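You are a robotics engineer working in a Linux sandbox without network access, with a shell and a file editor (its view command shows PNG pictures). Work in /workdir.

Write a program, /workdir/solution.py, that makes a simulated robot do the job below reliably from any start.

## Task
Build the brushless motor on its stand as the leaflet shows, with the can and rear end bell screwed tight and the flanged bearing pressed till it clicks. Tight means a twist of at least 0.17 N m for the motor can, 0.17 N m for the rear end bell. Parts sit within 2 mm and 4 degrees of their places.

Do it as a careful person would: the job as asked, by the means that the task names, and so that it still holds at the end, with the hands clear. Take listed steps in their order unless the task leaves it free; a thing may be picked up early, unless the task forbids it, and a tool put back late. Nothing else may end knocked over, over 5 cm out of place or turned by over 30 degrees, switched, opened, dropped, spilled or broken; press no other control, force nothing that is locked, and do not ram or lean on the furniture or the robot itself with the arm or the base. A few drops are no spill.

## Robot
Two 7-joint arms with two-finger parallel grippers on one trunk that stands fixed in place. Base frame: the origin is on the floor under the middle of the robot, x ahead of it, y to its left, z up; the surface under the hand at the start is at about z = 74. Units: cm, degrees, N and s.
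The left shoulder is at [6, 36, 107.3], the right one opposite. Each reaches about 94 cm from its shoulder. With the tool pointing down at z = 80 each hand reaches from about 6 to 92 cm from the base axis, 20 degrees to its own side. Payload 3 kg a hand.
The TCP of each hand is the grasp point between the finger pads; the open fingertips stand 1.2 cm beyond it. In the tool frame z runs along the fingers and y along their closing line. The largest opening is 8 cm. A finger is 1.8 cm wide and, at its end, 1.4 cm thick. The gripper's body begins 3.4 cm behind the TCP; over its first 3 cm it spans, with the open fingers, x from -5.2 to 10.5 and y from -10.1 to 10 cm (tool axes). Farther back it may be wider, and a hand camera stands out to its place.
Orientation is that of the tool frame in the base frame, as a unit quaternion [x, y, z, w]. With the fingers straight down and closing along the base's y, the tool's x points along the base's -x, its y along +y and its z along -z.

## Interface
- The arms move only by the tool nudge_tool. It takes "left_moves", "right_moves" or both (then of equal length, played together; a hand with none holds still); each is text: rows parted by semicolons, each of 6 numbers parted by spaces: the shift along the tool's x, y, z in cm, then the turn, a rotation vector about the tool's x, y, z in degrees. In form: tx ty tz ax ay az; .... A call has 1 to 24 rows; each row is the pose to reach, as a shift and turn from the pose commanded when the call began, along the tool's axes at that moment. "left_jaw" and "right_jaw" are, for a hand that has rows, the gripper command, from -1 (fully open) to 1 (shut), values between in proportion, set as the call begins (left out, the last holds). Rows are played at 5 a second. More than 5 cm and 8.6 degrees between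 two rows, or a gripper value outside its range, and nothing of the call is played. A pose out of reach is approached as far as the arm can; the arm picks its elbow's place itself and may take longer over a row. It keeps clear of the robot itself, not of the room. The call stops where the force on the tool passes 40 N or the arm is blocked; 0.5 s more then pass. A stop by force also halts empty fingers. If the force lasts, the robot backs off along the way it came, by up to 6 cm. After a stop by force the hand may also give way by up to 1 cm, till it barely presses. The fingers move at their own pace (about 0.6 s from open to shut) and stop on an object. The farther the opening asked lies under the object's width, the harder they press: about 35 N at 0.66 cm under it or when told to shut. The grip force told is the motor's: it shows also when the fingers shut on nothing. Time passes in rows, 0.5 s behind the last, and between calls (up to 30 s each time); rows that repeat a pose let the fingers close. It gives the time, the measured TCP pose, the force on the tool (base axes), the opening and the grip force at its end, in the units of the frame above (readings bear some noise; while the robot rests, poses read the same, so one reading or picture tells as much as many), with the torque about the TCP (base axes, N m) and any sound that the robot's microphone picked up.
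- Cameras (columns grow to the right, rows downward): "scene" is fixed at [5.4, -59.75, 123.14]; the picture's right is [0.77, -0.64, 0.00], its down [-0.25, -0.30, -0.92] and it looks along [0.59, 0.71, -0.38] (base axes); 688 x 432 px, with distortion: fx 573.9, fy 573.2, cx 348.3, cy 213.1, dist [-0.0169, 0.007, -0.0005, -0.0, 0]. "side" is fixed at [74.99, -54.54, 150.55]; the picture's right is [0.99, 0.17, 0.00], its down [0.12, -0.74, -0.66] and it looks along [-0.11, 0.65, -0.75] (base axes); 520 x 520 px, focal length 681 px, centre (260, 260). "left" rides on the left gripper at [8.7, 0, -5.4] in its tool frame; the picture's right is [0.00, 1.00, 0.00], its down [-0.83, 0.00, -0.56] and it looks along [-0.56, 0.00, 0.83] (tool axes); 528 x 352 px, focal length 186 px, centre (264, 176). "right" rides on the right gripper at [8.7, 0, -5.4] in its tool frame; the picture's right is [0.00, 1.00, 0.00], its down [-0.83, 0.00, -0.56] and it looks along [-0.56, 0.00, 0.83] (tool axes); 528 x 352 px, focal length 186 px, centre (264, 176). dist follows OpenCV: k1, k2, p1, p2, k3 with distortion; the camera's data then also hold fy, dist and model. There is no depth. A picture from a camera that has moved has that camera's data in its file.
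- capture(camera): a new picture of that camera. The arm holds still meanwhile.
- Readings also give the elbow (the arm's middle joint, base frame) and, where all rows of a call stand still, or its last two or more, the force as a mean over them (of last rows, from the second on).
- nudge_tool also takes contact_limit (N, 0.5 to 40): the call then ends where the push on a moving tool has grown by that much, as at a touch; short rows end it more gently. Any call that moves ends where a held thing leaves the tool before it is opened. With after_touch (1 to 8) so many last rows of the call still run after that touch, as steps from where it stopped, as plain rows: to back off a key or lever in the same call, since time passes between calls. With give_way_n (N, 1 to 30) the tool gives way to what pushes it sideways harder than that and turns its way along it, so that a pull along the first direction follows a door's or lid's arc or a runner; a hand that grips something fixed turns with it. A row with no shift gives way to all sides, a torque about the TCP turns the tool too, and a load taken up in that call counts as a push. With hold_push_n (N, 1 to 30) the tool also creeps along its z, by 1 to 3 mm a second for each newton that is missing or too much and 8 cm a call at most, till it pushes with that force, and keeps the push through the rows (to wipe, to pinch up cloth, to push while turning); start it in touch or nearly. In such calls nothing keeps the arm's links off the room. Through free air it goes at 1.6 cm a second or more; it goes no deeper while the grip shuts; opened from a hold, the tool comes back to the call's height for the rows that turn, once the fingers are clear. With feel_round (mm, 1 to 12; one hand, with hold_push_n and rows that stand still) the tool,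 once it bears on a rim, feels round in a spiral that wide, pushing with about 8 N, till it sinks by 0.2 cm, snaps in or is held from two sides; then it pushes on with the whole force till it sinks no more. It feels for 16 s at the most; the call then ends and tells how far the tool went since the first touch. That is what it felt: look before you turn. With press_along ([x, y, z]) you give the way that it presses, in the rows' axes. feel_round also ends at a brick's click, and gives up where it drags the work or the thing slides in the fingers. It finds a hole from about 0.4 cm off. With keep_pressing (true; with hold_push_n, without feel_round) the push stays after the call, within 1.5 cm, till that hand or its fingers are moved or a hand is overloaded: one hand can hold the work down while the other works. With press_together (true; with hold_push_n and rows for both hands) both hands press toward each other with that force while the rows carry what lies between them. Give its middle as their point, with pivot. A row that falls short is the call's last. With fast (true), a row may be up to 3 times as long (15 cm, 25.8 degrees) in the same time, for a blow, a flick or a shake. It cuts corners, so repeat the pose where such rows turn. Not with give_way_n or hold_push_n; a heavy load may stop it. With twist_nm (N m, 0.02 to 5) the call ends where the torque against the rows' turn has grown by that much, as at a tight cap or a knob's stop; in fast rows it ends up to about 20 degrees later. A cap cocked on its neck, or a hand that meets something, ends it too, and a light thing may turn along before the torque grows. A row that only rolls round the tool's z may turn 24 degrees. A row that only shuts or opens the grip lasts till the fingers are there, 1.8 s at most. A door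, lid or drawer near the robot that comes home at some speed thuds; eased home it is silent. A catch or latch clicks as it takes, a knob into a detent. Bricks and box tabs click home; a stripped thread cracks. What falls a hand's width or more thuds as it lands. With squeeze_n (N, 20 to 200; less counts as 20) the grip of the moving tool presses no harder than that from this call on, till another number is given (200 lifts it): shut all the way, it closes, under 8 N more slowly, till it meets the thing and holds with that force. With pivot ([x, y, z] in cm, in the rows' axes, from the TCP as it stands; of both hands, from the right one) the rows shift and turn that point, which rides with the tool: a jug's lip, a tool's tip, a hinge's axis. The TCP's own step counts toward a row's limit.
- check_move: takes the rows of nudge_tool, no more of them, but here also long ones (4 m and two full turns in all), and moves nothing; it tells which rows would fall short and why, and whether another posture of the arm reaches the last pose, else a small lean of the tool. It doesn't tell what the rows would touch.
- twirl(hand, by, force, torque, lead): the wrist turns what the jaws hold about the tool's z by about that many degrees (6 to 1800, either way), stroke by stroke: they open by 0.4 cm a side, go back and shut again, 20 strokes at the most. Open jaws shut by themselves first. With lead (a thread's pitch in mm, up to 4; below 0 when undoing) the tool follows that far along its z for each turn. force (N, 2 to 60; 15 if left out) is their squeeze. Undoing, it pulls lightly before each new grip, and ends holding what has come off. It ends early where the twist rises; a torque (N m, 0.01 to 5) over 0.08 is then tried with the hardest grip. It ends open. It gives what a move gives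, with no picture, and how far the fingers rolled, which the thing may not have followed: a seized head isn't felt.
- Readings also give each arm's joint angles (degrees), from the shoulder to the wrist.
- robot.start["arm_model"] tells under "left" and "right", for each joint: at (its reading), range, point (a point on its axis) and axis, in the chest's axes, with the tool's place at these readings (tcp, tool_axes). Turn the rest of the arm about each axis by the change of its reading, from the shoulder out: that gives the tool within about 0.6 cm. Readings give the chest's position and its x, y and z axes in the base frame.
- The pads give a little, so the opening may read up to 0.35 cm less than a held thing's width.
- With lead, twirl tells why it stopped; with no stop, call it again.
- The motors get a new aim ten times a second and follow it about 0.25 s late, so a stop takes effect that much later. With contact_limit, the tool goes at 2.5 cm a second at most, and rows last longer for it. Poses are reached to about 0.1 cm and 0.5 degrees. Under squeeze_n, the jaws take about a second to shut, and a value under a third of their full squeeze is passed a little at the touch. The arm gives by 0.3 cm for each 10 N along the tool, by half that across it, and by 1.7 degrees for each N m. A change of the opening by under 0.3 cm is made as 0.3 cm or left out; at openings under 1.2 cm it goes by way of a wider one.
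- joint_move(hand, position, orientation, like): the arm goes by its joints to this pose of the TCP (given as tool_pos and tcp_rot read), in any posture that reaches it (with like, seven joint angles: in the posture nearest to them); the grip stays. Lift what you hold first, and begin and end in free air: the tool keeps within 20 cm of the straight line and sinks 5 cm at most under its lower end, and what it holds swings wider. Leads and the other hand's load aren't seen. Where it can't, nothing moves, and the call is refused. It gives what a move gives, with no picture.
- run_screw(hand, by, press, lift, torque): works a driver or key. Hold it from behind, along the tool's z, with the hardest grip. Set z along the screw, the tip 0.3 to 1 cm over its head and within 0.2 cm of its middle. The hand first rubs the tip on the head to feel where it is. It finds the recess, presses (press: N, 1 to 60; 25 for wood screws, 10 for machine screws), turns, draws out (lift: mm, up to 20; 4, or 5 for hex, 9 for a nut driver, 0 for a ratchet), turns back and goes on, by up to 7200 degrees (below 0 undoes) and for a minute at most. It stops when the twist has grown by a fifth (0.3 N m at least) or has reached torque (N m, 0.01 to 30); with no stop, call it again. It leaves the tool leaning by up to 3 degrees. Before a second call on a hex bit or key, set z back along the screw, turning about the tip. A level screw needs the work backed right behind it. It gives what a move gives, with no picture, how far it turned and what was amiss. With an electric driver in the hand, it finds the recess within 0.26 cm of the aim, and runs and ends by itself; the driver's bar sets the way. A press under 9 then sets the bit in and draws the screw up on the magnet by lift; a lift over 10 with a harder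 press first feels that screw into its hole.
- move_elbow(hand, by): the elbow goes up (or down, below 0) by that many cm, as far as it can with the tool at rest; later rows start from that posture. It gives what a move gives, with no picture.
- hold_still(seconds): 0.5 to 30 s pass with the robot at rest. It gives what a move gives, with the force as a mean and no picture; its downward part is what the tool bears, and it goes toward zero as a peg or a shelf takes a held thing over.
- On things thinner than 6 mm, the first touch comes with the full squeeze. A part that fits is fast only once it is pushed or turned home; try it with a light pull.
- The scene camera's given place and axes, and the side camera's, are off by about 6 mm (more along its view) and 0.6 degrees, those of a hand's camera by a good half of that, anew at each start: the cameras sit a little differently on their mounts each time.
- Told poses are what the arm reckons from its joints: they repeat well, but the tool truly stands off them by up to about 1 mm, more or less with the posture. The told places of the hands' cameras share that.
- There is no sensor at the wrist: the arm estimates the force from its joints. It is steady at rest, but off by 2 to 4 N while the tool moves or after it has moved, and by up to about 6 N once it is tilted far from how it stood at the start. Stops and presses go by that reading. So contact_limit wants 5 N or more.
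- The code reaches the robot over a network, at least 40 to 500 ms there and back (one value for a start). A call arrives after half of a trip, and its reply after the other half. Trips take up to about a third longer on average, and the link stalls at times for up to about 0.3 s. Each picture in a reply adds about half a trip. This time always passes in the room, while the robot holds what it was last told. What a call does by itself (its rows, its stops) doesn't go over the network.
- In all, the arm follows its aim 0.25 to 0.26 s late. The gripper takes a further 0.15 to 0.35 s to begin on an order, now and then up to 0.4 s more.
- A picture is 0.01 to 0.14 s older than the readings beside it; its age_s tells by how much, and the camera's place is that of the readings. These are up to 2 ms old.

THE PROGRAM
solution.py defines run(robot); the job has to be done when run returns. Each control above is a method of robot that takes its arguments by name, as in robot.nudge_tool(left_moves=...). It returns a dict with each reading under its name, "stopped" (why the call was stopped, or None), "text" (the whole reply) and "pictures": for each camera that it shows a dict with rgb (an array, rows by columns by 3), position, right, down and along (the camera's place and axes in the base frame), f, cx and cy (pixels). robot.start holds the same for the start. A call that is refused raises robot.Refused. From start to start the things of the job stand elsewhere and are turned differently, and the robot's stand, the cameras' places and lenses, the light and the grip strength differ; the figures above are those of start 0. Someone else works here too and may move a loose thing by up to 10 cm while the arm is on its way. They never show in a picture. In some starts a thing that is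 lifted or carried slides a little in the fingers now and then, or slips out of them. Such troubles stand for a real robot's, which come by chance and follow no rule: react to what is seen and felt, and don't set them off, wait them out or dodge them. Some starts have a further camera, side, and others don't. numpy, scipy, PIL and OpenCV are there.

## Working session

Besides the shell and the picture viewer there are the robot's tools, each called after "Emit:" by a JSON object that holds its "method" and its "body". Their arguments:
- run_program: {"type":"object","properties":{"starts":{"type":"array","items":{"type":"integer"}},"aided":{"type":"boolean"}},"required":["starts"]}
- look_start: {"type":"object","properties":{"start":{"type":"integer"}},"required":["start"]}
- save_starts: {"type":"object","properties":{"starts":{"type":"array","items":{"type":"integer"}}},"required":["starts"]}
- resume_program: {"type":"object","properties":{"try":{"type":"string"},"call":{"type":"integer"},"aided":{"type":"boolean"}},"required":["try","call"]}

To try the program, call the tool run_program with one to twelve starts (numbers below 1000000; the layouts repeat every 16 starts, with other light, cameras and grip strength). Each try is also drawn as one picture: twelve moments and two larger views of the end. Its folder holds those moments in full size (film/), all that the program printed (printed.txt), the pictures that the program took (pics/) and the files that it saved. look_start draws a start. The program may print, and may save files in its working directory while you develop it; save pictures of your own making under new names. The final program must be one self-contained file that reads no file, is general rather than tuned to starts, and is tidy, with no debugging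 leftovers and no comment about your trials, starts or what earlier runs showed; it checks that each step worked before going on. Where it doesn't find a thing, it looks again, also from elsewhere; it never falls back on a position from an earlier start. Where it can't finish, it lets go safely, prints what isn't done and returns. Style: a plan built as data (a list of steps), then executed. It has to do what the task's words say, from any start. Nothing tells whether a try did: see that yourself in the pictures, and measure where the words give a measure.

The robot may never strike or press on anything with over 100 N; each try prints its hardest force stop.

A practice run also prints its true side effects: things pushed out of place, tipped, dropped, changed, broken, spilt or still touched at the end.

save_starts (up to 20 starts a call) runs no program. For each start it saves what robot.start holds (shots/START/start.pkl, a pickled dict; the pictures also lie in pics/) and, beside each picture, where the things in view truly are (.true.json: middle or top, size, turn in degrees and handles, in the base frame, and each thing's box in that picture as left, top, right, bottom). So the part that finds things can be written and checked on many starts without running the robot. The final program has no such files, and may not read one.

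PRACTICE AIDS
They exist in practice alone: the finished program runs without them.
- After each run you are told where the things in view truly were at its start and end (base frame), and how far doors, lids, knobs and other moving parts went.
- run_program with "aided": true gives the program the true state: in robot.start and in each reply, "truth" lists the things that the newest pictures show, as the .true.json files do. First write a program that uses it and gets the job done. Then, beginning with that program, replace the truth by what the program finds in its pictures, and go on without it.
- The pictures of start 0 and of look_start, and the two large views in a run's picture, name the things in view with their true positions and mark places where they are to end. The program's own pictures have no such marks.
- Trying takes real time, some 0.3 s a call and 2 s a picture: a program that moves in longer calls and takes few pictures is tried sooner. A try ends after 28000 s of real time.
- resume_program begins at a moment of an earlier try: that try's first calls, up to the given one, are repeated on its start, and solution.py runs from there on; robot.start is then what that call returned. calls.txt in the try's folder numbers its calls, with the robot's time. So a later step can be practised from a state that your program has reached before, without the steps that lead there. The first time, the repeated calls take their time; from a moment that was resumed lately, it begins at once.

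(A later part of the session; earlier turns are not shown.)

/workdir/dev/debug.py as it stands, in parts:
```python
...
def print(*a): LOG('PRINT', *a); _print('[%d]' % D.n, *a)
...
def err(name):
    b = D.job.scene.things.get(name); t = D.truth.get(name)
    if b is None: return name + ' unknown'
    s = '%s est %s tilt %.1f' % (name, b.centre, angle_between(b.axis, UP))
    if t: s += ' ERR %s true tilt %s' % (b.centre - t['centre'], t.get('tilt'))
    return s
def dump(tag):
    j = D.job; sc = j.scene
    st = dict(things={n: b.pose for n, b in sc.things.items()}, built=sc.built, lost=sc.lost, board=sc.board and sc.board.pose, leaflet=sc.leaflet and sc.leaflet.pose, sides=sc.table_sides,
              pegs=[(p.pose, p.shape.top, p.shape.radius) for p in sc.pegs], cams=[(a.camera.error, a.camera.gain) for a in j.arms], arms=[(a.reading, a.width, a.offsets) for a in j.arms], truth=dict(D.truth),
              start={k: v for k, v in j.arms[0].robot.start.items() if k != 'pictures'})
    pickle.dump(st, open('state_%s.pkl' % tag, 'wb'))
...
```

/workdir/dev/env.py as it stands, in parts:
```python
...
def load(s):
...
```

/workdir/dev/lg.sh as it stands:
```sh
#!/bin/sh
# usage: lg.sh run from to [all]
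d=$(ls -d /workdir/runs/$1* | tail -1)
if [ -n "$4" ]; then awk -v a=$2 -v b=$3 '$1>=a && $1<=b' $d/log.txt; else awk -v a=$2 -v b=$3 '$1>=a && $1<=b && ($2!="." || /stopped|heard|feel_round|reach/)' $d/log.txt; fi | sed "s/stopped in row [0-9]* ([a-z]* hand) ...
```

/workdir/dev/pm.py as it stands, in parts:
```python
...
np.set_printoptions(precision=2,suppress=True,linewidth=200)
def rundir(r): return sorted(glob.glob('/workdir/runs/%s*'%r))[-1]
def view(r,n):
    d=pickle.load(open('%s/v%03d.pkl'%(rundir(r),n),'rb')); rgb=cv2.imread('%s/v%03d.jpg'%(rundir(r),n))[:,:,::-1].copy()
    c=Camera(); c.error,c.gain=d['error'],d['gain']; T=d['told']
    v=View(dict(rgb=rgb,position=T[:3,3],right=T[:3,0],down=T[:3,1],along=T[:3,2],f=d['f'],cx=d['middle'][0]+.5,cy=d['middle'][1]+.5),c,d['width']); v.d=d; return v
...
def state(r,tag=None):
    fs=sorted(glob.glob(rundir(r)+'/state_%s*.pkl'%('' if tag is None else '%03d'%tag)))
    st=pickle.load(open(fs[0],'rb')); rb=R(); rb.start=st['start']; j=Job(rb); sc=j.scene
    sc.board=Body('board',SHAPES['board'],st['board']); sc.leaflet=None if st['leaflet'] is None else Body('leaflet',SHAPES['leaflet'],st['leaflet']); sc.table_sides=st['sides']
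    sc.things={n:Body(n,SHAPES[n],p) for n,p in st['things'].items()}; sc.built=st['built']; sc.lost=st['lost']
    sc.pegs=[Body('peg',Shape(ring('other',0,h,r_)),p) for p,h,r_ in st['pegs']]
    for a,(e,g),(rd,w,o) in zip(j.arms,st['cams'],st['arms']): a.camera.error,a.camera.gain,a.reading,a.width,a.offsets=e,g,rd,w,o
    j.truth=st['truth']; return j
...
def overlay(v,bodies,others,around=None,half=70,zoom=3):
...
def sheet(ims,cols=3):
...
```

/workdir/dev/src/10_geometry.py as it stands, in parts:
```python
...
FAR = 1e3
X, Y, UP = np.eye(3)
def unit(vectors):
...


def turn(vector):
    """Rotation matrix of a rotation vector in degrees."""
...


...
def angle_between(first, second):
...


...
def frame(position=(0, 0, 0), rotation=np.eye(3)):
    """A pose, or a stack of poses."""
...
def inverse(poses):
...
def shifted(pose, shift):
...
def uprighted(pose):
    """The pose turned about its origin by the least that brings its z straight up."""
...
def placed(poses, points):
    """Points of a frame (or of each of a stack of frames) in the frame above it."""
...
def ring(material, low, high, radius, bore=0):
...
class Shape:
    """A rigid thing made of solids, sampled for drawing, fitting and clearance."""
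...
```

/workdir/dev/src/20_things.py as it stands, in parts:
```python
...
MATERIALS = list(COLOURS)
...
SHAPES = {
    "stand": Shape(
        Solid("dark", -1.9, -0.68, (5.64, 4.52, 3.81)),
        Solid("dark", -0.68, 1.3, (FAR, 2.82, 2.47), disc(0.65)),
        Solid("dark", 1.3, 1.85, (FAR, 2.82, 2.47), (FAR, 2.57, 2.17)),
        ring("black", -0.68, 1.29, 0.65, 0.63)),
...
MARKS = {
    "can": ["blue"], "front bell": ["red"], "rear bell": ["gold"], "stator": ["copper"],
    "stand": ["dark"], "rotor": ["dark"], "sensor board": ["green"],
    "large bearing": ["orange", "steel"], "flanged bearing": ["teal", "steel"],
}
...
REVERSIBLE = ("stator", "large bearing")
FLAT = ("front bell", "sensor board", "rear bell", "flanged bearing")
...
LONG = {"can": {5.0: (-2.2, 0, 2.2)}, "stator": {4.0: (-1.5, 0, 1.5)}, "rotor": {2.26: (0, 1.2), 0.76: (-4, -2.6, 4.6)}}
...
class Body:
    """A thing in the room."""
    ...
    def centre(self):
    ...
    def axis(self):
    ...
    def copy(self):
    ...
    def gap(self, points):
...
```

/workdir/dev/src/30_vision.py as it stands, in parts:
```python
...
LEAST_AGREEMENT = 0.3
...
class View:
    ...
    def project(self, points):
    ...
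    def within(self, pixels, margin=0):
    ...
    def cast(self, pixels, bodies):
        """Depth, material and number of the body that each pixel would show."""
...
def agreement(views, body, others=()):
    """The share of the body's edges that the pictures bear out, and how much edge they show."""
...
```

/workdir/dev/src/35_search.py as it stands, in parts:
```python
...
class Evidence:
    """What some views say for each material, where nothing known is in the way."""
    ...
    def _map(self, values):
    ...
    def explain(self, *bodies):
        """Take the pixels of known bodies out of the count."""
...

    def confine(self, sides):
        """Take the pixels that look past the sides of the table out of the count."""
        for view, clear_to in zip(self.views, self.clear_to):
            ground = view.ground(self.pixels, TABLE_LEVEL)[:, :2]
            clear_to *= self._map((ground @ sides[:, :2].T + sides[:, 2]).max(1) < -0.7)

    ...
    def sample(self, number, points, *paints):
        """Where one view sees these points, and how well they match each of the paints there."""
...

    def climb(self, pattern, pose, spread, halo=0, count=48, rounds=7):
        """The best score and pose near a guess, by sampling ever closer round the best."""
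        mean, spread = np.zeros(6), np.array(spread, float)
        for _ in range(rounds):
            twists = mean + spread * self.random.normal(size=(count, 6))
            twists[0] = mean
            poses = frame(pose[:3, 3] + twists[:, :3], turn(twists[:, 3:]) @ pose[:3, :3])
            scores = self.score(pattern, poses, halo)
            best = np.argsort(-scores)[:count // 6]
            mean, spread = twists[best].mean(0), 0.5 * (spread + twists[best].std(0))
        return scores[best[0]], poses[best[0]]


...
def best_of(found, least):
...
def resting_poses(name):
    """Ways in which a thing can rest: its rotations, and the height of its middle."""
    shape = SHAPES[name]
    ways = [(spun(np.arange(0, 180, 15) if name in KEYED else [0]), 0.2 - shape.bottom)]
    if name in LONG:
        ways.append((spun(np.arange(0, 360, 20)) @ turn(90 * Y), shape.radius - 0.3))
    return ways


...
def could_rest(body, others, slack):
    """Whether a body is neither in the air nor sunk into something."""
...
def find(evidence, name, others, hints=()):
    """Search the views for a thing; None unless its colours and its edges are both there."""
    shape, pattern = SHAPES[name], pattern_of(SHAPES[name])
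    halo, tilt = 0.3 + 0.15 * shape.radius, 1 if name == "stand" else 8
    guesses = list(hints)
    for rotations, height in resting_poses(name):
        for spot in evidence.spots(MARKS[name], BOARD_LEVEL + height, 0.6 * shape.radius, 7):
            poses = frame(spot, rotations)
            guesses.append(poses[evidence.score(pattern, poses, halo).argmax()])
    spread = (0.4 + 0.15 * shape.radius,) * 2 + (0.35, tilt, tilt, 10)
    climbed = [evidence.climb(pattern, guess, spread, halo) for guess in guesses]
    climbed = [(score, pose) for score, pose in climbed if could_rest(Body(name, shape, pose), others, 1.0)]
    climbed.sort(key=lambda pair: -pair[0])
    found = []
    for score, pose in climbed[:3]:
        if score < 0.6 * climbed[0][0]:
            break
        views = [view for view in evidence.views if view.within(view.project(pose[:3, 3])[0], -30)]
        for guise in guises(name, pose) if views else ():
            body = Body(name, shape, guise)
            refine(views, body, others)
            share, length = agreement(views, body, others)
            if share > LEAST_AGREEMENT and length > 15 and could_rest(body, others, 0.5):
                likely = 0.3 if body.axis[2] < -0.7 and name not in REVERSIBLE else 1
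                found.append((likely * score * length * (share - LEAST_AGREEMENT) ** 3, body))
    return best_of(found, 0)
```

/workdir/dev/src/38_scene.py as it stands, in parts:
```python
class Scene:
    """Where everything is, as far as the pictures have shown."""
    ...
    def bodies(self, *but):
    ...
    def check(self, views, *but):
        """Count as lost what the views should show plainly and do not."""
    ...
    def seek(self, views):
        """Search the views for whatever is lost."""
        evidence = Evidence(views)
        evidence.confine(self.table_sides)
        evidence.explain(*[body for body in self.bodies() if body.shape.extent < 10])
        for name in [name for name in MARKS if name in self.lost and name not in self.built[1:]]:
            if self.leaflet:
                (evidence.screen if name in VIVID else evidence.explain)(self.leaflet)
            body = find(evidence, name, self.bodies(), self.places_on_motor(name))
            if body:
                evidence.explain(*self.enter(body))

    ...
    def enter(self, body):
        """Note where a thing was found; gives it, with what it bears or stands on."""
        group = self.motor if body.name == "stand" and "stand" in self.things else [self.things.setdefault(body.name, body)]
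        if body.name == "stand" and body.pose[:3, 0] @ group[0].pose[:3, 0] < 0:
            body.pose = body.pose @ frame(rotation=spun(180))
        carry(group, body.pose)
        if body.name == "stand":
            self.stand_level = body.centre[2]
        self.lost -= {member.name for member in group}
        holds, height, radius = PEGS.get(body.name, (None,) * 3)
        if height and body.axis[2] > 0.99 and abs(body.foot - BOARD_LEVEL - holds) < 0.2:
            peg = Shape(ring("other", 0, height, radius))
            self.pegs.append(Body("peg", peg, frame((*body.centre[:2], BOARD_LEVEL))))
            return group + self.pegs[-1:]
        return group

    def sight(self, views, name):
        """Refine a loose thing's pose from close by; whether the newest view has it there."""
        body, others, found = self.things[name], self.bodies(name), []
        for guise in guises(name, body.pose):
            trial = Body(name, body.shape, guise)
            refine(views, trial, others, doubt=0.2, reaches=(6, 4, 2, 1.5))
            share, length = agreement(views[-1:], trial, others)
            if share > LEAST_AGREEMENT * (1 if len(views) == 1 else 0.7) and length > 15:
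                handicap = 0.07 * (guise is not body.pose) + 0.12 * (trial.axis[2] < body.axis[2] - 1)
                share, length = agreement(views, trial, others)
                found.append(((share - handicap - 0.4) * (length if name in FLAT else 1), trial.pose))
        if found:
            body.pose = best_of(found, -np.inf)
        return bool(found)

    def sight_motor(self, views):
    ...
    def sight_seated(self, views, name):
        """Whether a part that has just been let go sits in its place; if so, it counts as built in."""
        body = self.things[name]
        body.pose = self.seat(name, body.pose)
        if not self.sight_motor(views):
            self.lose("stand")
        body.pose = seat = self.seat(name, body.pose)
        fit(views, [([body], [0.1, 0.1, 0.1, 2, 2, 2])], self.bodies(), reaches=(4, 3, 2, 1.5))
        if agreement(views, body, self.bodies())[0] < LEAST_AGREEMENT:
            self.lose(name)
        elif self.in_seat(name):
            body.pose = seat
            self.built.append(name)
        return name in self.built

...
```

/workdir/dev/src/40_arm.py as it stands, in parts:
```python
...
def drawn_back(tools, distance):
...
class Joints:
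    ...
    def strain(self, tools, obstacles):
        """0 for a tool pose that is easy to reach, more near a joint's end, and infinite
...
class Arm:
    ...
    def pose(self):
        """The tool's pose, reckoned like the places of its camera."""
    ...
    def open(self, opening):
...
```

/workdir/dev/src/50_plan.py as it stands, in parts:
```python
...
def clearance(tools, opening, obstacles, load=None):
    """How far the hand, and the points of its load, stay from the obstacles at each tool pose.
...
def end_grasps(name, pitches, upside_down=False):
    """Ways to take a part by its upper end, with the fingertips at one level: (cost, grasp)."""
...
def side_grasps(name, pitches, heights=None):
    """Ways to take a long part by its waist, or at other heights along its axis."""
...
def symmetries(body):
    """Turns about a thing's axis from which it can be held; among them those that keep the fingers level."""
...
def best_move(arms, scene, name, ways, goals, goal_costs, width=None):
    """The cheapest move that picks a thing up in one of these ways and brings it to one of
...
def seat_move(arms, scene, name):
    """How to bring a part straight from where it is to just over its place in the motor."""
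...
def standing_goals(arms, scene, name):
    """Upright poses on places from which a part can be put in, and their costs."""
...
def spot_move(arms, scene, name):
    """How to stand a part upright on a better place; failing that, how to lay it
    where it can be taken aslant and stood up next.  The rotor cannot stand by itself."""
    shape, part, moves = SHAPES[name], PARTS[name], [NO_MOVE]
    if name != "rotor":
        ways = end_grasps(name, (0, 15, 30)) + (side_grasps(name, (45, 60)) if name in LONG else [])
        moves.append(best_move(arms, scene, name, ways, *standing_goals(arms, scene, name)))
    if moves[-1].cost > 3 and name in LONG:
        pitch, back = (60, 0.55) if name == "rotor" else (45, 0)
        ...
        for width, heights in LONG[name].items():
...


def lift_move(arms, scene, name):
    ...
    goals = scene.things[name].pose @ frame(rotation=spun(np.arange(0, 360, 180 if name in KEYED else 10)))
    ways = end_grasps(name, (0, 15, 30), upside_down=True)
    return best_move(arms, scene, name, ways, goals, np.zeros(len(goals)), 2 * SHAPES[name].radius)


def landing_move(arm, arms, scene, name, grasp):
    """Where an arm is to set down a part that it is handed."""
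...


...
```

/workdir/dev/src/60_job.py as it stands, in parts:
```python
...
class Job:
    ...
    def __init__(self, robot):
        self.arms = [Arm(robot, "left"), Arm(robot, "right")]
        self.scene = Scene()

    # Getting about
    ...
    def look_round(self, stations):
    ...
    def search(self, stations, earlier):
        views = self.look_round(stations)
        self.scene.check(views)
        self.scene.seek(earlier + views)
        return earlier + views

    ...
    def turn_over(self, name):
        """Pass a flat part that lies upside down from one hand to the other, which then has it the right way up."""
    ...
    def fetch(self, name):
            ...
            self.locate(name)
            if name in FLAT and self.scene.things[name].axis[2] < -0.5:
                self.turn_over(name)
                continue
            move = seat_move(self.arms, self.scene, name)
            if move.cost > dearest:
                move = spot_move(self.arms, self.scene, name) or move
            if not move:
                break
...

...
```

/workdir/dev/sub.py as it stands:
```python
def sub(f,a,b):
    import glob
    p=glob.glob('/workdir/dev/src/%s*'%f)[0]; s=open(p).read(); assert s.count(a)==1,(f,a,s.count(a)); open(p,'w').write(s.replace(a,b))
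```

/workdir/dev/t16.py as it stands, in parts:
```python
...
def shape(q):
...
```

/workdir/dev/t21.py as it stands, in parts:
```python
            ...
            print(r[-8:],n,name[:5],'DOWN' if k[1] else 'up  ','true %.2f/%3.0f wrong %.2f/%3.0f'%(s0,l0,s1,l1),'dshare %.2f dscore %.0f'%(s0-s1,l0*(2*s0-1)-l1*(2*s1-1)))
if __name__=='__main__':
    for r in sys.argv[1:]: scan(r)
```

Emit:
{"method": "run_program", "body": {"starts": [0,1,2,3,4,5], "aided": true}}

```text
start 0: the program ran to its end; ended at 1174 s after 562 calls; force stops 0; side effects: none; picture: runs/034_start0/film.png
truly, at the start (base frame, cm): motor stand middle [48.2, -5.6, 76.7], turned 50.0 degrees; front end bell middle [60.2, 5.3, 75.6], turned 7.0 degrees; large bearing middle [66.7, 21.6, 75.7], turned -88.0 degrees; rotor middle [57.5, 13.8, 79.8], turned -88.0 degrees; stator middle [67.4, 3.9, 77.2], turned -51.0 degrees; sensor board middle [67.7, -12.4, 75.9], turned -88.0 degrees; motor can middle [78.6, -16.0, 76.5], turned 14.0 degrees; rear end bell middle [74.8, 16.0, 75.4], turned 122.0 degrees; flanged bearing middle [58.2, -12.6, 75.7], turned -88.0 degrees; blue parts board middle [59.7, 4.4, 75.6], turned -88.0 degrees; motor leaflet middle [91.6, -6.0, 87.3], turned -94.0 degrees
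truly, at the end (base frame, cm): motor stand middle [48.1, -5.6, 76.7], turned 49.0 degrees; front end bell middle [48.1, -5.7, 78.8], turned 46.0 degrees; large bearing middle [48.2, -5.6, 79.5], turned -94.0 degrees; rotor middle [48.2, -5.6, 81.6], turned 154.0 degrees; stator middle [48.2, -5.6, 82.0], turned -51.0 degrees; sensor board middle [48.2, -5.6, 85.5], turned -99.0 degrees; motor can middle [48.1, -5.7, 82.1], turned 85.0 degrees; rear end bell middle [48.1, -5.7, 85.5], turned 126.0 degrees; flanged bearing middle [52.8, -8.9, 75.1], turned -88.0 degrees
[37] Trouble: the front bell slipped out of the fingers (injected)
[57] Trouble: the front bell is not where it was
[108] Trouble: the large bearing slipped out of the fingers (injected)
[160] Trouble: the rotor slipped out of the fingers (injected)
[230] Trouble: the stator slipped out of the fingers (injected)
[281] Trouble: the can slipped out of the fingers (injected)
[303] Trouble: the can lies otherwise than it seemed to
[540] Trouble: the flanged bearing slipped out of the fingers (injected)
[558] Trouble: there is no way to take the flanged bearing
[560] Trouble: there is no way to take the flanged bearing
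[560] Trouble: there is no way to take the flanged bearing
[560] Trouble: there is no way to take the flanged bearing
[560] Trouble: there is no way to take the flanged bearing
[560] Trouble: there is no way to take the flanged bearing
[560] Trouble: there is no way to take the flanged bearing
[562] Not done: put in the flanged bearing; press the flanged bearing till it clicks; take the hands away

start 1: the program ran to its end; ended at 976 s after 425 calls; force stops 0; side effects: none; picture: runs/034_start1/film.png
truly, at the start (base frame, cm): motor stand middle [58.1, 0.6, 76.7], turned 95.0 degrees; front end bell middle [48.9, 14.2, 75.6], turned 177.0 degrees; large bearing middle [54.9, 10.7, 75.7], turned -89.0 degrees; rotor middle [45.5, 3.1, 79.8], turned -89.0 degrees; stator middle [39.0, -12.6, 77.2], turned 52.0 degrees; sensor board middle [55.5, -23.3, 75.9], turned -89.0 degrees; motor can middle [60.4, -15.4, 77.3], turned -1.0 degrees; rear end bell middle [38.7, -21.2, 75.7], turned -127.0 degrees; flanged bearing middle [46.0, -23.4, 75.7], turned -89.0 degrees; blue parts board middle [47.7, -6.4, 75.6], turned -89.0 degrees; motor leaflet middle [79.5, -11.4, 87.3], turned -91.0 degrees
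truly, at the end (base frame, cm): motor stand middle [58.1, 0.6, 76.7], turned 95.0 degrees; front end bell middle [58.0, 0.6, 78.8], turned 96.0 degrees; large bearing middle [55.5, 9.3, 75.9], turned -161.0 degrees; rotor middle [45.5, 3.1, 79.8], turned -89.0 degrees; stator middle [39.0, -12.6, 77.2], turned 52.0 degrees; sensor board middle [55.5, -23.3, 75.9], turned -89.0 degrees; motor can middle [60.7, -15.4, 77.3], turned 3.0 degrees; rear end bell middle [38.7, -21.2, 75.7], turned -127.0 degrees; flanged bearing middle [46.0, -23.4, 75.7], turned -89.0 degrees
[39] Trouble: the front bell slipped out of the fingers (injected)
[97] Trouble: the large bearing slipped out of the fingers (injected)
[120] Trouble: the large bearing is not where it was
[171] Trouble: the large bearing is nowhere in sight
[221] Trouble: the large bearing is nowhere in sight
[272] Trouble: the large bearing is nowhere in sight
[322] Trouble: the large bearing is nowhere in sight
[372] Trouble: the large bearing is nowhere in sight
[422] Trouble: the large bearing is nowhere in sight
[425] Not done: put in the large bearing; put in the rotor; lower the stator over it; put on the motor can; screw the motor can tight; lay the sensor board on; put on the rear end bell; screw the rear end bell tight; put in the flanged bearing; press the flanged bearing till it clicks; take the hands away

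start 2: the program ran to its end; ended at 1295 s after 566 calls; force stops 0; side effects: none; picture: runs/034_start2/film.png
truly, at the start (base frame, cm): motor stand middle [64.1, 1.4, 76.7], turned 53.0 degrees; front end bell middle [81.5, 17.3, 75.5], turned -19.0 degrees; large bearing middle [74.6, 25.6, 75.7], turned -91.0 degrees; rotor middle [65.0, 18.2, 79.8], turned -91.0 degrees; stator middle [61.9, 28.2, 77.2], turned 15.0 degrees; sensor board middle [74.2, -8.4, 75.9], turned -91.0 degrees; motor can middle [88.0, -3.4, 76.5], turned 132.0 degrees; rear end bell middle [56.7, 13.7, 75.7], turned -177.0 degrees; flanged bearing middle [64.7, -8.3, 75.7], turned -91.0 degrees; blue parts board middle [66.9, 8.7, 75.6], turned -91.0 degrees
truly, at the end (base frame, cm): motor stand middle [64.3, 1.5, 76.7], turned 51.0 degrees; front end bell middle [64.3, 1.5, 78.8], turned -131.0 degrees; large bearing middle [64.3, 1.5, 79.5], turned -97.0 degrees; rotor middle [64.3, 1.5, 81.6], turned 70.0 degrees; stator middle [64.3, 1.5, 82.0], turned 8.0 degrees; sensor board middle [64.3, 1.5, 85.5], turned -91.0 degrees; motor can middle [64.3, 1.5, 82.1], turned -17.0 degrees; rear end bell middle [64.3, 1.5, 85.5], turned 180.0 degrees; flanged bearing middle [64.3, 1.5, 86.5], turned 180.0 degrees
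[34] Trouble: the front bell slipped out of the fingers (injected)
[86] Trouble: the large bearing slipped out of the fingers (injected)
[136] Trouble: the rotor slipped out of the fingers (injected)
[210] Trouble: the can slipped out of the fingers (injected)
[509] Trouble: the flanged bearing slipped out of the fingers (injected)
[566] The motor is built.

start 3: the program ran to its end; ended at 1110 s after 516 calls; force stops 0; side effects: none; picture: runs/034_start3/film.png
truly, at the start (base frame, cm): motor stand middle [59.5, -8.0, 76.7], turned 56.0 degrees; front end bell middle [59.0, 2.5, 75.6], turned 9.0 degrees; large bearing middle [77.6, 27.1, 75.7], turned -89.0 degrees; rotor middle [68.2, 19.5, 79.8], turned -89.0 degrees; stator middle [65.8, 30.3, 77.2], turned 140.0 degrees; sensor board middle [78.0, -6.9, 75.9], turned -89.0 degrees; motor can middle [60.9, 13.5, 77.3], turned 135.0 degrees; rear end bell middle [85.2, -9.2, 75.4], turned 0.0 degrees; flanged bearing middle [68.5, -7.0, 75.7], turned -89.0 degrees; blue parts board middle [70.3, 10.0, 75.6], turned -89.0 degrees
truly, at the end (base frame, cm): motor stand middle [59.6, -8.0, 76.7], turned 55.0 degrees; front end bell middle [59.6, -8.0, 78.8], turned 52.0 degrees; large bearing middle [59.6, -8.0, 79.5], turned -78.0 degrees; rotor middle [59.6, -8.0, 81.6], turned -96.0 degrees; stator middle [59.6, -8.0, 82.0], turned 141.0 degrees; sensor board middle [59.6, -8.0, 85.5], turned -91.0 degrees; motor can middle [59.6, -8.0, 82.1], turned -136.0 degrees; rear end bell middle [59.6, -8.0, 85.5], turned -47.0 degrees; flanged bearing middle [59.6, -8.0, 86.5], turned -95.0 degrees
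[53] Trouble: the large bearing slipped out of the fingers (injected)
[81] Trouble: the fingers did not close on the large bearing
[85] Trouble: the large bearing is not where it was
[365] Trouble: the flanged bearing slipped out of the fingers
[415] Trouble: the flanged bearing is nowhere in sight
[464] Trouble: the flanged bearing is nowhere in sight
[516] The motor is built.

start 4: the program ran to its end; ended at 1671 s after 776 calls; force stops 1, the hardest at 40 N; side effects: none; picture: runs/034_start4/film.png
truly, at the start (base frame, cm): motor stand middle [50.2, -9.0, 76.7], turned -77.0 degrees; front end bell middle [73.9, 18.1, 75.6], turned -136.0 degrees; large bearing middle [67.7, 25.2, 75.7], turned -91.0 degrees; rotor middle [58.1, 17.8, 79.8], turned -91.0 degrees; stator middle [49.9, 27.0, 77.2], turned 116.0 degrees; sensor board middle [67.3, -8.8, 75.9], turned -91.0 degrees; motor can middle [76.3, 23.5, 76.9], turned -78.0 degrees; rear end bell middle [75.3, 6.7, 75.4], turned -116.0 degrees; flanged bearing middle [57.8, -8.7, 75.7], turned -91.0 degrees; blue parts board middle [60.0, 8.2, 75.6], turned -91.0 degrees
truly, at the end (base frame, cm): motor stand middle [50.2, -9.1, 76.7], turned -78.0 degrees; front end bell middle [50.2, -9.1, 78.8], turned -80.0 degrees; large bearing middle [50.2, -9.1, 79.5], turned -95.0 degrees; rotor middle [50.2, -9.1, 81.6], turned -95.0 degrees; stator middle [50.1, -9.1, 82.0], turned 111.0 degrees; sensor board middle [50.2, -9.1, 85.5], turned -93.0 degrees; motor can middle [50.2, -9.1, 82.1], turned -38.0 degrees; rear end bell middle [50.2, -9.1, 85.5], turned -111.0 degrees; flanged bearing middle [57.8, -8.7, 75.7], turned -91.0 degrees
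[113] Trouble: the can slipped out of the fingers (injected)
[269] Trouble: the sensor board slipped out of the fingers (injected)
[325] Trouble: the rear bell slipped out of the fingers (injected)
[422] Trouble: the flanged bearing slipped out of the fingers (injected)
[473] Trouble: the flanged bearing is nowhere in sight
[523] Trouble: the flanged bearing is nowhere in sight
[573] Trouble: the flanged bearing is nowhere in sight
[623] Trouble: the flanged bearing is nowhere in sight
[673] Trouble: the flanged bearing is nowhere in sight
[722] Trouble: the flanged bearing is nowhere in sight
[772] Trouble: the flanged bearing is nowhere in sight
[776] Not done: put in the flanged bearing; press the flanged bearing till it clicks; take the hands away

start 5: the program ran to its end; ended at 1136 s after 505 calls; force stops 0; side effects: none; picture: runs/034_start5/film.png
truly, at the start (base frame, cm): motor stand middle [75.7, 7.5, 76.7], turned -89.0 degrees; front end bell middle [64.7, 9.5, 75.6], turned 168.0 degrees; large bearing middle [77.8, 24.6, 75.7], turned -89.0 degrees; rotor middle [68.5, 16.8, 79.8], turned -89.0 degrees; stator middle [59.9, 24.1, 77.2], turned 82.0 degrees; sensor board middle [78.6, -9.4, 75.9], turned -89.0 degrees; motor can middle [89.3, 24.3, 76.5], turned 24.0 degrees; rear end bell middle [61.4, -4.1, 75.7], turned 18.0 degrees; flanged bearing middle [69.1, -9.7, 75.7], turned -89.0 degrees; blue parts board middle [70.7, 7.4, 75.6], turned -89.0 degrees
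truly, at the end (base frame, cm): motor stand middle [75.7, 7.4, 76.7], turned -90.0 degrees; front end bell middle [75.7, 7.3, 78.8], turned 88.0 degrees; large bearing middle [75.7, 7.3, 79.5], turned -88.0 degrees; rotor middle [75.7, 7.3, 81.6], turned -89.0 degrees; stator middle [75.7, 7.3, 82.0], turned 75.0 degrees; sensor board middle [75.7, 7.3, 85.5], turned -98.0 degrees; motor can middle [75.7, 7.3, 82.1], turned -40.0 degrees; rear end bell middle [75.7, 7.3, 85.5], turned 30.0 degrees; flanged bearing middle [75.7, 7.3, 86.5], turned -81.0 degrees
[35] Trouble: the front bell slipped out of the fingers (injected)
[110] Trouble: the large bearing slipped out of the fingers (injected)
[199] Trouble: the can slipped out of the fingers (injected)
[505] The motor is built.
```

```bash
cd /workdir/dev && W=170 sh lg.sh 034_start4 412 475 | head -30; W=170 sh lg.sh 034_start3 358 500 | head -30; W=170 sh lg.sh 034_start1 95 125 | head -20; grep "stopped" ../runs/034_start4/log.txt | grep -v "TOUCH\|torque" | cut -c1-250
```

```text
413 sight True flanged bearing est [57.76 -8.79 75.75] tilt 0.0 ERR [-0.04 -0.09 0.05] tt 0 [0.87/232]
415 sight True flanged bearing est [57.76 -8.79 75.75] tilt 0.0 ERR [-0.04 -0.09 0.05] tt 0 [0.88/266]
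417 sight True flanged bearing est [57.76 -8.8 75.77] tilt 0.0 ERR [-0.04 -0.1 0.07] tt 0 [0.85/317]
421 . r rows 3 {right_jaw: 0.43} [55.02, -9.05, 92.37] f [-0.8, 0.7, -1.0] mz 0.04 w 2.32  heard: thud | stops so far: 1, the hardest at 40 N
422 INJECTED flanged bearing [55.21 -8.93 90.89]
422 PRINT Trouble: the flanged bearing slipped out of the fingers (injected)
422 ===== recover cpu 101
422 LOST flanged bearing
424 ===== put_in flanged bearing cpu 101
440 seek: lost {flanged bearing}
457 seek: lost {flanged bearing}
473 seek: lost {flanged bearing}
473 PRINT Trouble: the flanged bearing is nowhere in sight
473 ===== recover cpu 116
475 ===== put_in flanged bearing cpu 116
359 sight True flanged bearing est [68.49 -7.09 75.75] tilt 0.0 ERR [-0.01 -0.09 0.05] tt 0 [0.75/219]
361 sight True flanged bearing est [68.49 -7.08 75.75] tilt 0.0 ERR [-0.01 -0.08 0.05] tt 0 [0.78/237]
363 sight True flanged bearing est [68.5 -7.08 75.76] tilt 0.0 ERR [-0. -0.08 0.06] tt 0 [0.69/280]
365 . r rows 4 {} [68.4, -7.06, 79.66] f [0.0, 0.6, 1.4] mz 0.1 w 1.21  the held thing left the tool; the commanded pose is now the measured one
365 PRINT Trouble: the flanged bearing slipped out of the fingers
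365 ===== recover cpu 89
365 LOST flanged bearing
367 ===== put_in flanged bearing cpu 89
383 seek: lost {flanged bearing}
400 seek: lost {flanged bearing}
415 seek: lost {flanged bearing}
415 PRINT Trouble: the flanged bearing is nowhere in sight
415 ===== recover cpu 106
417 ===== put_in flanged bearing cpu 106
432 seek: lost {flanged bearing}
449 seek: lost {flanged bearing}
464 seek: lost {flanged bearing}
464 PRINT Trouble: the flanged bearing is nowhere in sight
464 ===== recover cpu 123
466 ===== put_in flanged bearing cpu 123
481 seek: lost set()
481 PICK flanged bearing left pitch 0 lean 0 to [59.68 -8.04 87.15] True
483 sight True flanged bearing est [68.53 -6.87 75.75] tilt 0.0 ERR [0.03 0.13 0.05] tt 0 [0.84/228]
485 sight True flanged bearing est [68.53 -6.87 75.73] tilt 0.0 ERR [0.03 0.13 0.03] tt 0 [0.89/249]
487 sight True flanged bearing est [68.55 -6.85 75.7 ] tilt 0.0 ERR [0.05 0.15 0. ] tt 0 [0.85/305]
493 motor True rear bell est [59.63 -7.86 85.46] tilt 0.0 ERR [ 0.03 0.14 -0.04] tt 0 [0.48/90, 0.73/20, 0.00/0, 0.70/24, 0.00/0, 1.00/27, 0.00/0, 0.99/116]
493 load flanged bearing est [59.79 -8.06 91.03] tilt 0.5 ERR [ 0.09 0.14 -0.07] tt 0 hold [-0.11 0.03 1.23] [0.77/306]
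495 motor True rear bell est [59.62 -7.87 85.47] tilt 0.0 ERR [ 0.02 0.13 -0.03] tt 0 [0.52/91, 0.84/21, 0.00/0, 0.34/24, 0.00/0, 0.93/45, 0.00/0, 0.93/97]
495 load flanged bearing est [59.74 -7.76 87.85] tilt 0.1 ERR [ 0.24 0.24 -0.15] tt 0 hold [-0.2 0.01 1.32] [0.80/301]
497 . l rows 5 {cl: 6} [59.42, -8.1, 87.94] f [0.3, -1.0, 0.0] mz 0.16 w 1.79  TOUCH; 
97 INJECTED large bearing [56.4 5.56 84.02]
97 PRINT Trouble: the large bearing slipped out of the fingers (injected)
97 ===== recover cpu 48
97 LOST large bearing
99 ===== put_in large bearing cpu 48
115 seek: lost set()
115 PICK large bearing right pitch 0 lean 21 to [57.99 0.49 80.09] True
118 sight True large bearing est [58.12 0.67 79.94] tilt 0.0 ERR [ 2.62 -8.63 4.04] tt 90 [0.37/224]
120 sight False large bearing est [58.12 0.67 79.94] tilt 0.0 ERR [ 2.62 -8.63 4.04] tt 90 [0.13/307]
120 LOST large bearing
120 PRINT Trouble: the large bearing is not where it was
120 ===== recover cpu 53
122 ===== put_in large bearing cpu 53
113   . l rows 1 {'left_jaw': 1} [72.45, 18.93, 80.92] f [0.0, -1.1, 0.5] mz -0.04 w 0.0 t 217.2 J [19, 46, -6, 89, 3, 50, 58] stops so far: 1, the hardest at 40 N | stopped in row 1 (left hand): the force on the tool passed its limit at 40 N (the re
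```

```bash
cd /workdir/dev && cat > t22.py <<'E'
from pm import *
j=state('034_start0',558); sc=j.scene; n='flanged bearing'; b=sc.things[n]
print(b.centre,b.axis,placed(inverse(sc.things['stand'].pose),b.centre[None]), sc.things['stand'].gap(placed(b.pose,b.shape.hull)).min())
for p in (0,15,30,45):
    t=np.concatenate([b.pose@symmetries(b)@g for _,g in end_grasps(n,(p,))])
    each={o.name:np.min([clearance(drawn_back(t,k),3.7,[o]) for k in (0,2.4,6)],0) for o in sc.bodies()}
    c=np.min(list(each.values()),0); i=c.argmax(); print(p,c[i],{k:round(v[i],2) for k,v in each.items() if v[i]<1},[a.joints.strain(t[i:i+1],sc.bodies()) for a in j.arms])
ims=[]
for r,ns,c in (('034_start4',(426,428,430,433),(57.8,-8.7,75.7)),('034_start1',(101,103,105,107,110,112,115),(55.5,9.3,75.9)),('034_start1',(118,120),(58,.6,79.6))):
    for f in sorted(glob.glob(rundir(r)+'/v*.jpg')):
        k=int(f[-7:-4])
        if min(ns)<=k<=max(ns)+6:
            v=view(r,k); p=v.project(np.array(c))[0]
            if v.within(p,10) and np.linalg.norm(v.eye-c)<32: ims.append(overlay(v,[],[],np.array(c),half=25,zoom=5))
sheet(ims[:15],5)
E
python t22.py
```

```text
[52.7  -9.03 75.15] [-0. -0.  1.] [[ 0.61 -5.59 -1.66]] 0.9127873458191211
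0 -0.9480012712351078 {'board': np.float64(0.53), 'can': np.float64(-0.92), 'front bell': np.float64(0.46), 'rear bell': np.float64(-0.95), 'stator': np.float64(-0.45), 'stand': np.float64(-0.41), 'rotor': np.float64(-0.33), 'sensor board': np.float64(-0.45), 'flanged bearing': np.float64(0.9)} [array([inf]), array([inf])]
15 -0.5122455719801078 {'board': np.float64(0.75), 'can': np.float64(-0.51), 'front bell': np.float64(0.29), 'rear bell': np.float64(-0.35), 'stator': np.float64(-0.12), 'stand': np.float64(-0.48), 'rotor': np.float64(0.66), 'sensor board': np.float64(0.26), 'flanged bearing': np.float64(0.9)} [array([inf]), array([inf])]
30 0.2460421555693514 {'table': np.float64(0.99), 'board': np.float64(0.47), 'can': np.float64(0.59), 'stand': np.float64(0.25), 'flanged bearing': np.float64(0.94)} [array([inf]), array([0.])]
45 0.3690384102799449 {'board': np.float64(0.73), 'peg': np.float64(0.61), 'rear bell': np.float64(0.37), 'stand': np.float64(0.83), 'flanged bearing': np.float64(1.0)} [array([inf]), array([0.])]
```

View /workdir/v/a.png

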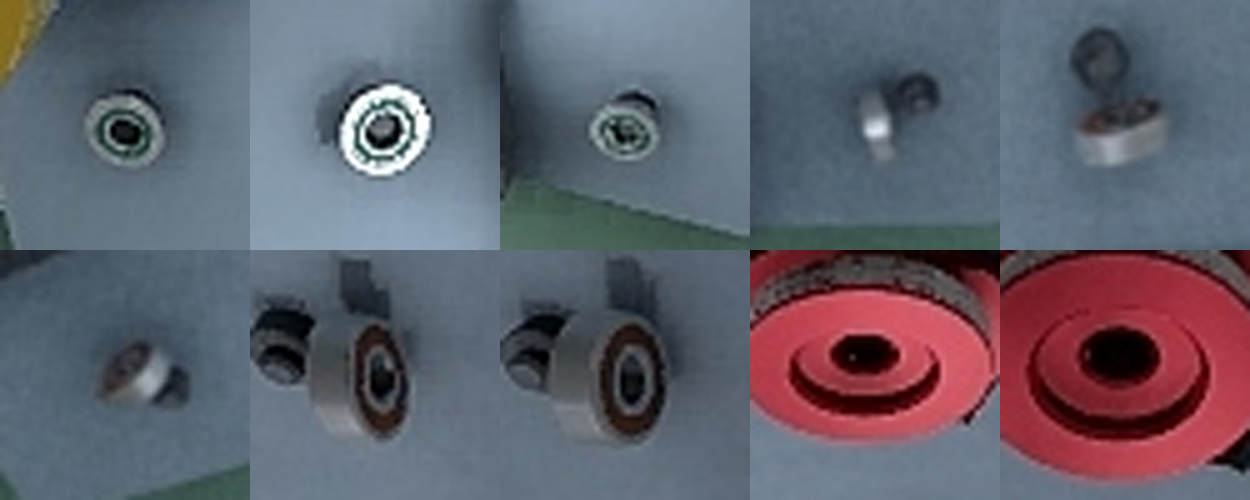

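```bash
cd /workdir/dev && cat > t23.py <<'E'
from pm import *
import re,collections
def showing(ev,body,material):
    sh=body.shape; m=sh.paint==MATERIALS.index(material)
    pts,nr=placed(body.pose,sh.skin[m]),sh.normals[m]@body.pose[:3,:3].T; a=b=0
    for k,v in enumerate(ev.views):
        f=np.maximum((unit(v.eye-pts)*nr).sum(1),0); seen,match=ev.sample(k,pts,MATERIALS.index(material)); a+=match@f; b+=seen@f
    return a/(b+1e-9)
res=collections.defaultdict(list)
for r in [d.split('/')[-1] for d in sorted(glob.glob('/workdir/runs/029*')+glob.glob('/workdir/runs/034*')+glob.glob('/workdir/runs/028*'))]:
    L=open(rundir(r)+'/log.txt').read().splitlines()
    for l in L:
        m=re.match(r'(\d+) (sight|SEATED) True (.*?) est.*ERR \[(.*?)\]',l)
        if m and m[3] not in('stand','rotor'):
            v=view(r,int(m[1])) if os.path.exists('%s/v%03d.pkl'%(rundir(r),int(m[1]))) else None
            if not v: continue
            name=m[3]; P=v.d['things'][name].copy(); P[:3,3]=[float(x) for x in re.search(r'est \[(.*?)\]',l)[1].split()]
            e=np.linalg.norm([float(x) for x in m[4].split()])
            if m[2]=='SEATED': P=uprighted(P)
            res[name,m[2],e<1].append((round(float(showing(Evidence([v]),Body(name,SHAPES[name],P),MARKS[name][0])),2),r[:3]+r[9:],int(m[1])))
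for k in sorted(res): x=sorted(res[k]); print(k,len(x),x[:3],'med',x[len(x)//2][0],'max',x[-1][0])
E
python t23.py
```

```text
('can', 'SEATED', np.True_) 20 [(0.88, '02813', 137), (0.88, '02920', 158), (0.88, '02923', 212)] med 0.9 max 0.94
('can', 'sight', np.True_) 213 [(0.61, '0340', 322), (0.62, '0342', 237), (0.68, '02918', 102)] med 0.94 max 0.99
('flanged bearing', 'SEATED', np.True_) 18 [(0.47, '02920', 363), (0.49, '02813', 357), (0.6, '0342', 549)] med 0.87 max 1.0
('flanged bearing', 'sight', np.True_) 66 [(0.19, '0342', 535), (0.46, '02916', 419), (0.5, '0343', 363)] med 0.92 max 1.0
('front bell', 'SEATED', np.True_) 23 [(0.89, '0282', 52), (0.9, '0285', 54), (0.9, '02918', 43)] med 0.92 max 0.98
('front bell', 'sight', np.True_) 92 [(0.62, '02920', 30), (0.63, '0344', 30), (0.74, '0344', 28)] med 0.92 max 0.98
('large bearing', 'SEATED', np.True_) 22 [(0.72, '0285', 71), (0.87, '02916', 86), (0.9, '02815', 99)] med 0.99 max 1.0
('large bearing', 'sight', np.False_) 1 [(0.0, '0341', 118)] med 0.0 max 0.0
('large bearing', 'sight', np.True_) 90 [(0.5, '0342', 80), (0.53, '0345', 104), (0.54, '0285', 60)] med 0.97 max 1.0
('rear bell', 'SEATED', np.True_) 20 [(0.93, '0285', 305), (0.94, '02813', 284), (0.95, '02815', 304)] med 0.96 max 0.98
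('rear bell', 'sight', np.True_) 66 [(0.72, '0342', 408), (0.8, '0342', 410), (0.87, '0342', 406)] med 0.98 max 1.0
('sensor board', 'SEATED', np.True_) 20 [(0.16, '0344', 310), (0.31, '02917', 269), (0.34, '0342', 404)] med 0.61 max 0.7
('sensor board', 'sight', np.True_) 72 [(0.02, '02917', 253), (0.02, '0344', 292), (0.03, '0344', 294)] med 0.51 max 0.75
('stator', 'SEATED', np.True_) 22 [(0.59, '02922', 156), (0.63, '0345', 188), (0.64, '0282', 107)] med 0.7 max 0.98
('stator', 'sight', np.True_) 81 [(0.72, '02813', 80), (0.73, '0285', 95), (0.73, '0344', 87)] med 0.81 max 0.93
```

```bash
cd /workdir/dev && cat > p.py <<'E'
from sub import sub
sub('35','''    def confine(self, sides):''','''    def discount(self, body):
        """The same, and what has its colours where it is; something else may still lie on it."""
        for view, clear_to, likeness in zip(self.views, self.clear_to, self.likeness):
            depth = self._map(view.cast(self.pixels, [body])[0])
            np.minimum(clear_to, depth + 0.3, out=clear_to)
            rows, columns = np.nonzero(np.kron(depth < FAR, np.ones((self.coarse, self.coarse), bool)))
            there = likeness[:, rows, columns]
            likeness[:, rows, columns] = there * (there[body.shape.materials].max(0) < 0.25)

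    def confine(self, sides):''')
sub('35','''    def climb(self,''','''    def lacks_seal(self, body):
        """Whether a bearing's coloured seal fails to show; its edges alone would fit many a bore."""
        if "bearing" not in body.name:
            return False
        paint = MATERIALS.index(MARKS[body.name][0])
        seal = body.shape.paint == paint
        points, normals = placed(body.pose, body.shape.skin[seal]), body.shape.normals[seal] @ body.pose[:3, :3].T
        seen, match = sum(np.array(self.sample(number, points, paint)) @ (unit(view.eye - points) * normals).sum(1).clip(0)
                          for number, view in enumerate(self.views))
        return match < 0.12 * seen

    def climb(self,''')
sub('35','''    if name in LONG:
        ways.append''','''    if name not in ("stand", "sensor board"):
        ways.append''')
sub('35','''            if share > LEAST_AGREEMENT and length > 15 and could_rest(body, others, 0.5):
                likely = 0.3 if body.axis[2] < -0.7 and name not in REVERSIBLE else 1
''','''            if share > LEAST_AGREEMENT and length > 15 and could_rest(body, others, 0.5) and not evidence.lacks_seal(body):
                upset = body.axis[2] < -0.7 and name not in REVERSIBLE or abs(body.axis[2]) < 0.7 and name not in LONG
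                likely = 0.3 if upset else 1
''')
sub('38','''        evidence.explain(*[body for body in self.bodies() if body.shape.extent < 10])
''','''        for body in self.bodies():
            if body.shape.extent < 10:
                evidence.discount(body)
''')
sub('38','''            peg = Shape(ring("other", 0, height, radius))
''','''            peg = Shape(ring("dark", 0, height, radius), ring("dark", height, height + 0.7 * bool(holds), 0.45 * radius))
''')
sub('38','''        if found:
            body.pose = best_of(found, -np.inf)
        return bool(found)
''','''        if found:
            body.pose = best_of(found, -np.inf)
        return bool(found) and not Evidence(views).lacks_seal(body)
''')
sub('38','''        if agreement(views, body, self.bodies())[0] < LEAST_AGREEMENT:
''','''        if agreement(views, body, self.bodies())[0] < LEAST_AGREEMENT or Evidence(views).lacks_seal(body):
''')
sub('50','''        ways = end_grasps(name, (0, 15, 30)) + (side_grasps''','''        ways = end_grasps(name, (0, 15, 30, 45)) + (side_grasps''')
sub('50','end_grasps(name, (0, 15, 30), upside_down=True)','end_grasps(name, (0, 15, 30, 45), upside_down=True)')
sub('50','''def landing_move(''','''def topple_move(arms, scene, name):
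    """How to put a flat part that stands on its rim down aslant, so that it comes to lie."""
    radius, (goals, costs) = SHAPES[name].radius, standing_goals(arms, scene, name)
    best, tilts = np.argsort(costs, kind="stable")[:72:2], [tilt * axis for tilt in (-40, -20, 20, 40) for axis in (X, Y)]
    goals = np.concatenate([shifted(goals[best] @ frame(rotation=turn(tilt)), (0.3 + radius * np.radians(abs(tilt.sum()))) * UP)
                            for tilt in tilts])
    return best_move(arms, scene, name, side_grasps(name, (60, 75, 90)), goals, np.tile(costs[best], len(tilts)), 2 * radius)


def landing_move(''')
sub('60','''            if name in FLAT and self.scene.things[name].axis[2] < -0.5:
                self.turn_over(name)
                continue
            move = seat_move(self.arms, self.scene, name)
            if move.cost > dearest:
                move = spot_move(self.arms, self.scene, name) or move
''','''            level = self.scene.things[name].axis[2]
            if name in FLAT and level < -0.5:
                self.turn_over(name)
                continue
            move = seat_move(self.arms, self.scene, name)
            if move.cost > dearest:
                detour = topple_move if abs(level) < 0.5 and name not in LONG else spot_move
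                move = detour(self.arms, self.scene, name) or move
''')
sub('60','''        self.scene = Scene()
''','''        self.scene, self.searches = Scene(), 0
''')
sub('60','''        views = self.look_round(stations)
        self.scene.check(views)
''','''        """Look from these stations, each time turned a little otherwise."""
        views = self.look_round(np.add(stations, (0, 0, 25 * (self.searches % 4))))
        self.searches += 1
        self.scene.check(views)
''')
E
python p.py; sed -i 's/pegs=\[(p.pose, p.shape.top, p.shape.radius)/pegs=[(p.pose, p.shape.high[0], p.shape.radius)/' debug.py; sed -i "s/Shape(ring('other',0,h,r_))/Shape(ring('dark',0,h,r_),ring('dark',h,h+.7*(h<2),.45*r_))/" pm.py; cat > t24.py <<'E'
"""replay the seeks after each loss: run, state tag, first and last view"""
from pm import *
import re
def replay(r,tag,a,b):
    j=state(r,tag); sc=j.scene; ns=[int(f[-7:-4]) for f in sorted(glob.glob(rundir(r)+'/v*.jpg'))]; vs=[view(r,n) for n in ns if a<=n<=b]
    T=vs[-1].d['truth']; lost=set(sc.lost); t=time.time(); sc.seek(vs)
    for n in lost: print(r,tag,len(vs),n,'NOT FOUND' if n in sc.lost else 'err %s tilt %.0f'%(sc.things[n].centre-T[n]['centre'],angle_between(sc.things[n].axis,UP)),'true tilt',T[n].get('tilt'),'%.0fs'%(time.time()-t),flush=True)
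    return j
if __name__=='__main__':
  for pat in sys.argv[1:]:
    for d in sorted(glob.glob('/workdir/runs/%s*'%pat)):
        r=d.split('/')[-1]; L=open(d+'/log.txt').read().splitlines()
        for i,l in enumerate(L):
            if 'slipped out' in l:
                tag=int(l.split()[0]); e=next((int(x.split()[0]) for x in L[i:] if 'seek:' in x),None)
                if e is None: continue
                j0=state(r,tag); name=re.search('the (.*) slipped',l)[1]
                st=pickle.load(open(glob.glob(d+'/state_%03d.pkl'%tag)[0],'rb')); st['lost']={name}; pickle.dump(st,open(d+'/state_%03d.pkl'%tag,'wb'))
                replay(r,tag,tag,e)
E
export OMP_NUM_THREADS=1; (python t24.py 034_start0 034_start1 034_start3 028 > /tmp/o1 2>&1 & sleep 1; python t24.py 034_start2 034_start4 034_start5 029 031 > /tmp/o2 2>&1; wait); cat /tmp/o1 /tmp/o2
```

```text
034_start0 37 6 front bell err [-0.08 -0.11  0.03] tilt 0 true tilt 0 5s
034_start0 108 6 large bearing err [ 0.02 -0.15  0.04] tilt 0 true tilt 0 1s
034_start0 160 6 rotor err [-0.04 -0.06 -0.03] tilt 89 true tilt 90 3s
034_start0 230 6 stator err [-0.02 -0.1   0.04] tilt 0 true tilt 0 2s
034_start0 281 6 can err [-0.1  -0.07  0.82] tilt 0 true tilt 180 2s
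034_start0 540 6 flanged bearing NOT FOUND true tilt 0 3s
034_start1 39 6 front bell err [-0.12 -0.06  0.1 ] tilt 0 true tilt 0 11s
034_start1 97 6 large bearing NOT FOUND true tilt 90 1s
034_start3 53 6 large bearing err [ 0.06  0.16 -0.11] tilt 20 true tilt 22 1s
034_start3 365 6 flanged bearing NOT FOUND true tilt 0 2s
028_start13 200 6 sensor board err [ 0.13  0.02 -0.45] tilt 180 true tilt 0 1s
028_start15 36 6 front bell err [ 0.08 -0.06 -0.  ] tilt 0 true tilt 0 6s
034_start2 34 6 front bell err [ 0.08 -0.1  -0.08] tilt 0 true tilt 0 5s
034_start2 86 6 large bearing err [ 0.    0.08 -0.01] tilt 0 true tilt 0 1s
034_start2 136 6 rotor err [-0.05 -0.11 -0.08] tilt 90 true tilt 90 2s
034_start2 210 6 can err [ 0.14 -0.01 -0.13] tilt 93 true tilt 90 2s
034_start2 509 6 flanged bearing NOT FOUND true tilt 0 3s
034_start4 113 6 can err [ 0.17  0.11 -0.11] tilt 91 true tilt 90 2s
034_start4 269 6 sensor board err [ 0.02 -0.06  0.01] tilt 23 true tilt 22 1s
034_start4 325 6 rear bell err [-0.03 -0.01 -0.01] tilt 0 true tilt 0 2s
034_start4 422 6 flanged bearing NOT FOUND true tilt 0 3s
034_start5 35 6 front bell err [-0.09 -0.06  0.02] tilt 180 true tilt 180 4s
034_start5 110 6 large bearing err [-0.03 -0.07  0.03] tilt 0 true tilt 0 1s
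034_start5 199 6 can err [ 0.06 -0.09  0.04] tilt 90 true tilt 90 2s
029_start17 72 6 rotor err [0.12 0.04 0.02] tilt 0 true tilt 0 3s
029_start23 127 6 rotor err [ 0.18 -0.03  0.02] tilt 0 true tilt 0 2s
029_start23 341 6 rear bell err [ 0.08 -0.09  0.02] tilt 0 true tilt 0 3s
031_start27 34 6 front bell err [0.01 0.01 0.02] tilt 0 true tilt 0 4s
```

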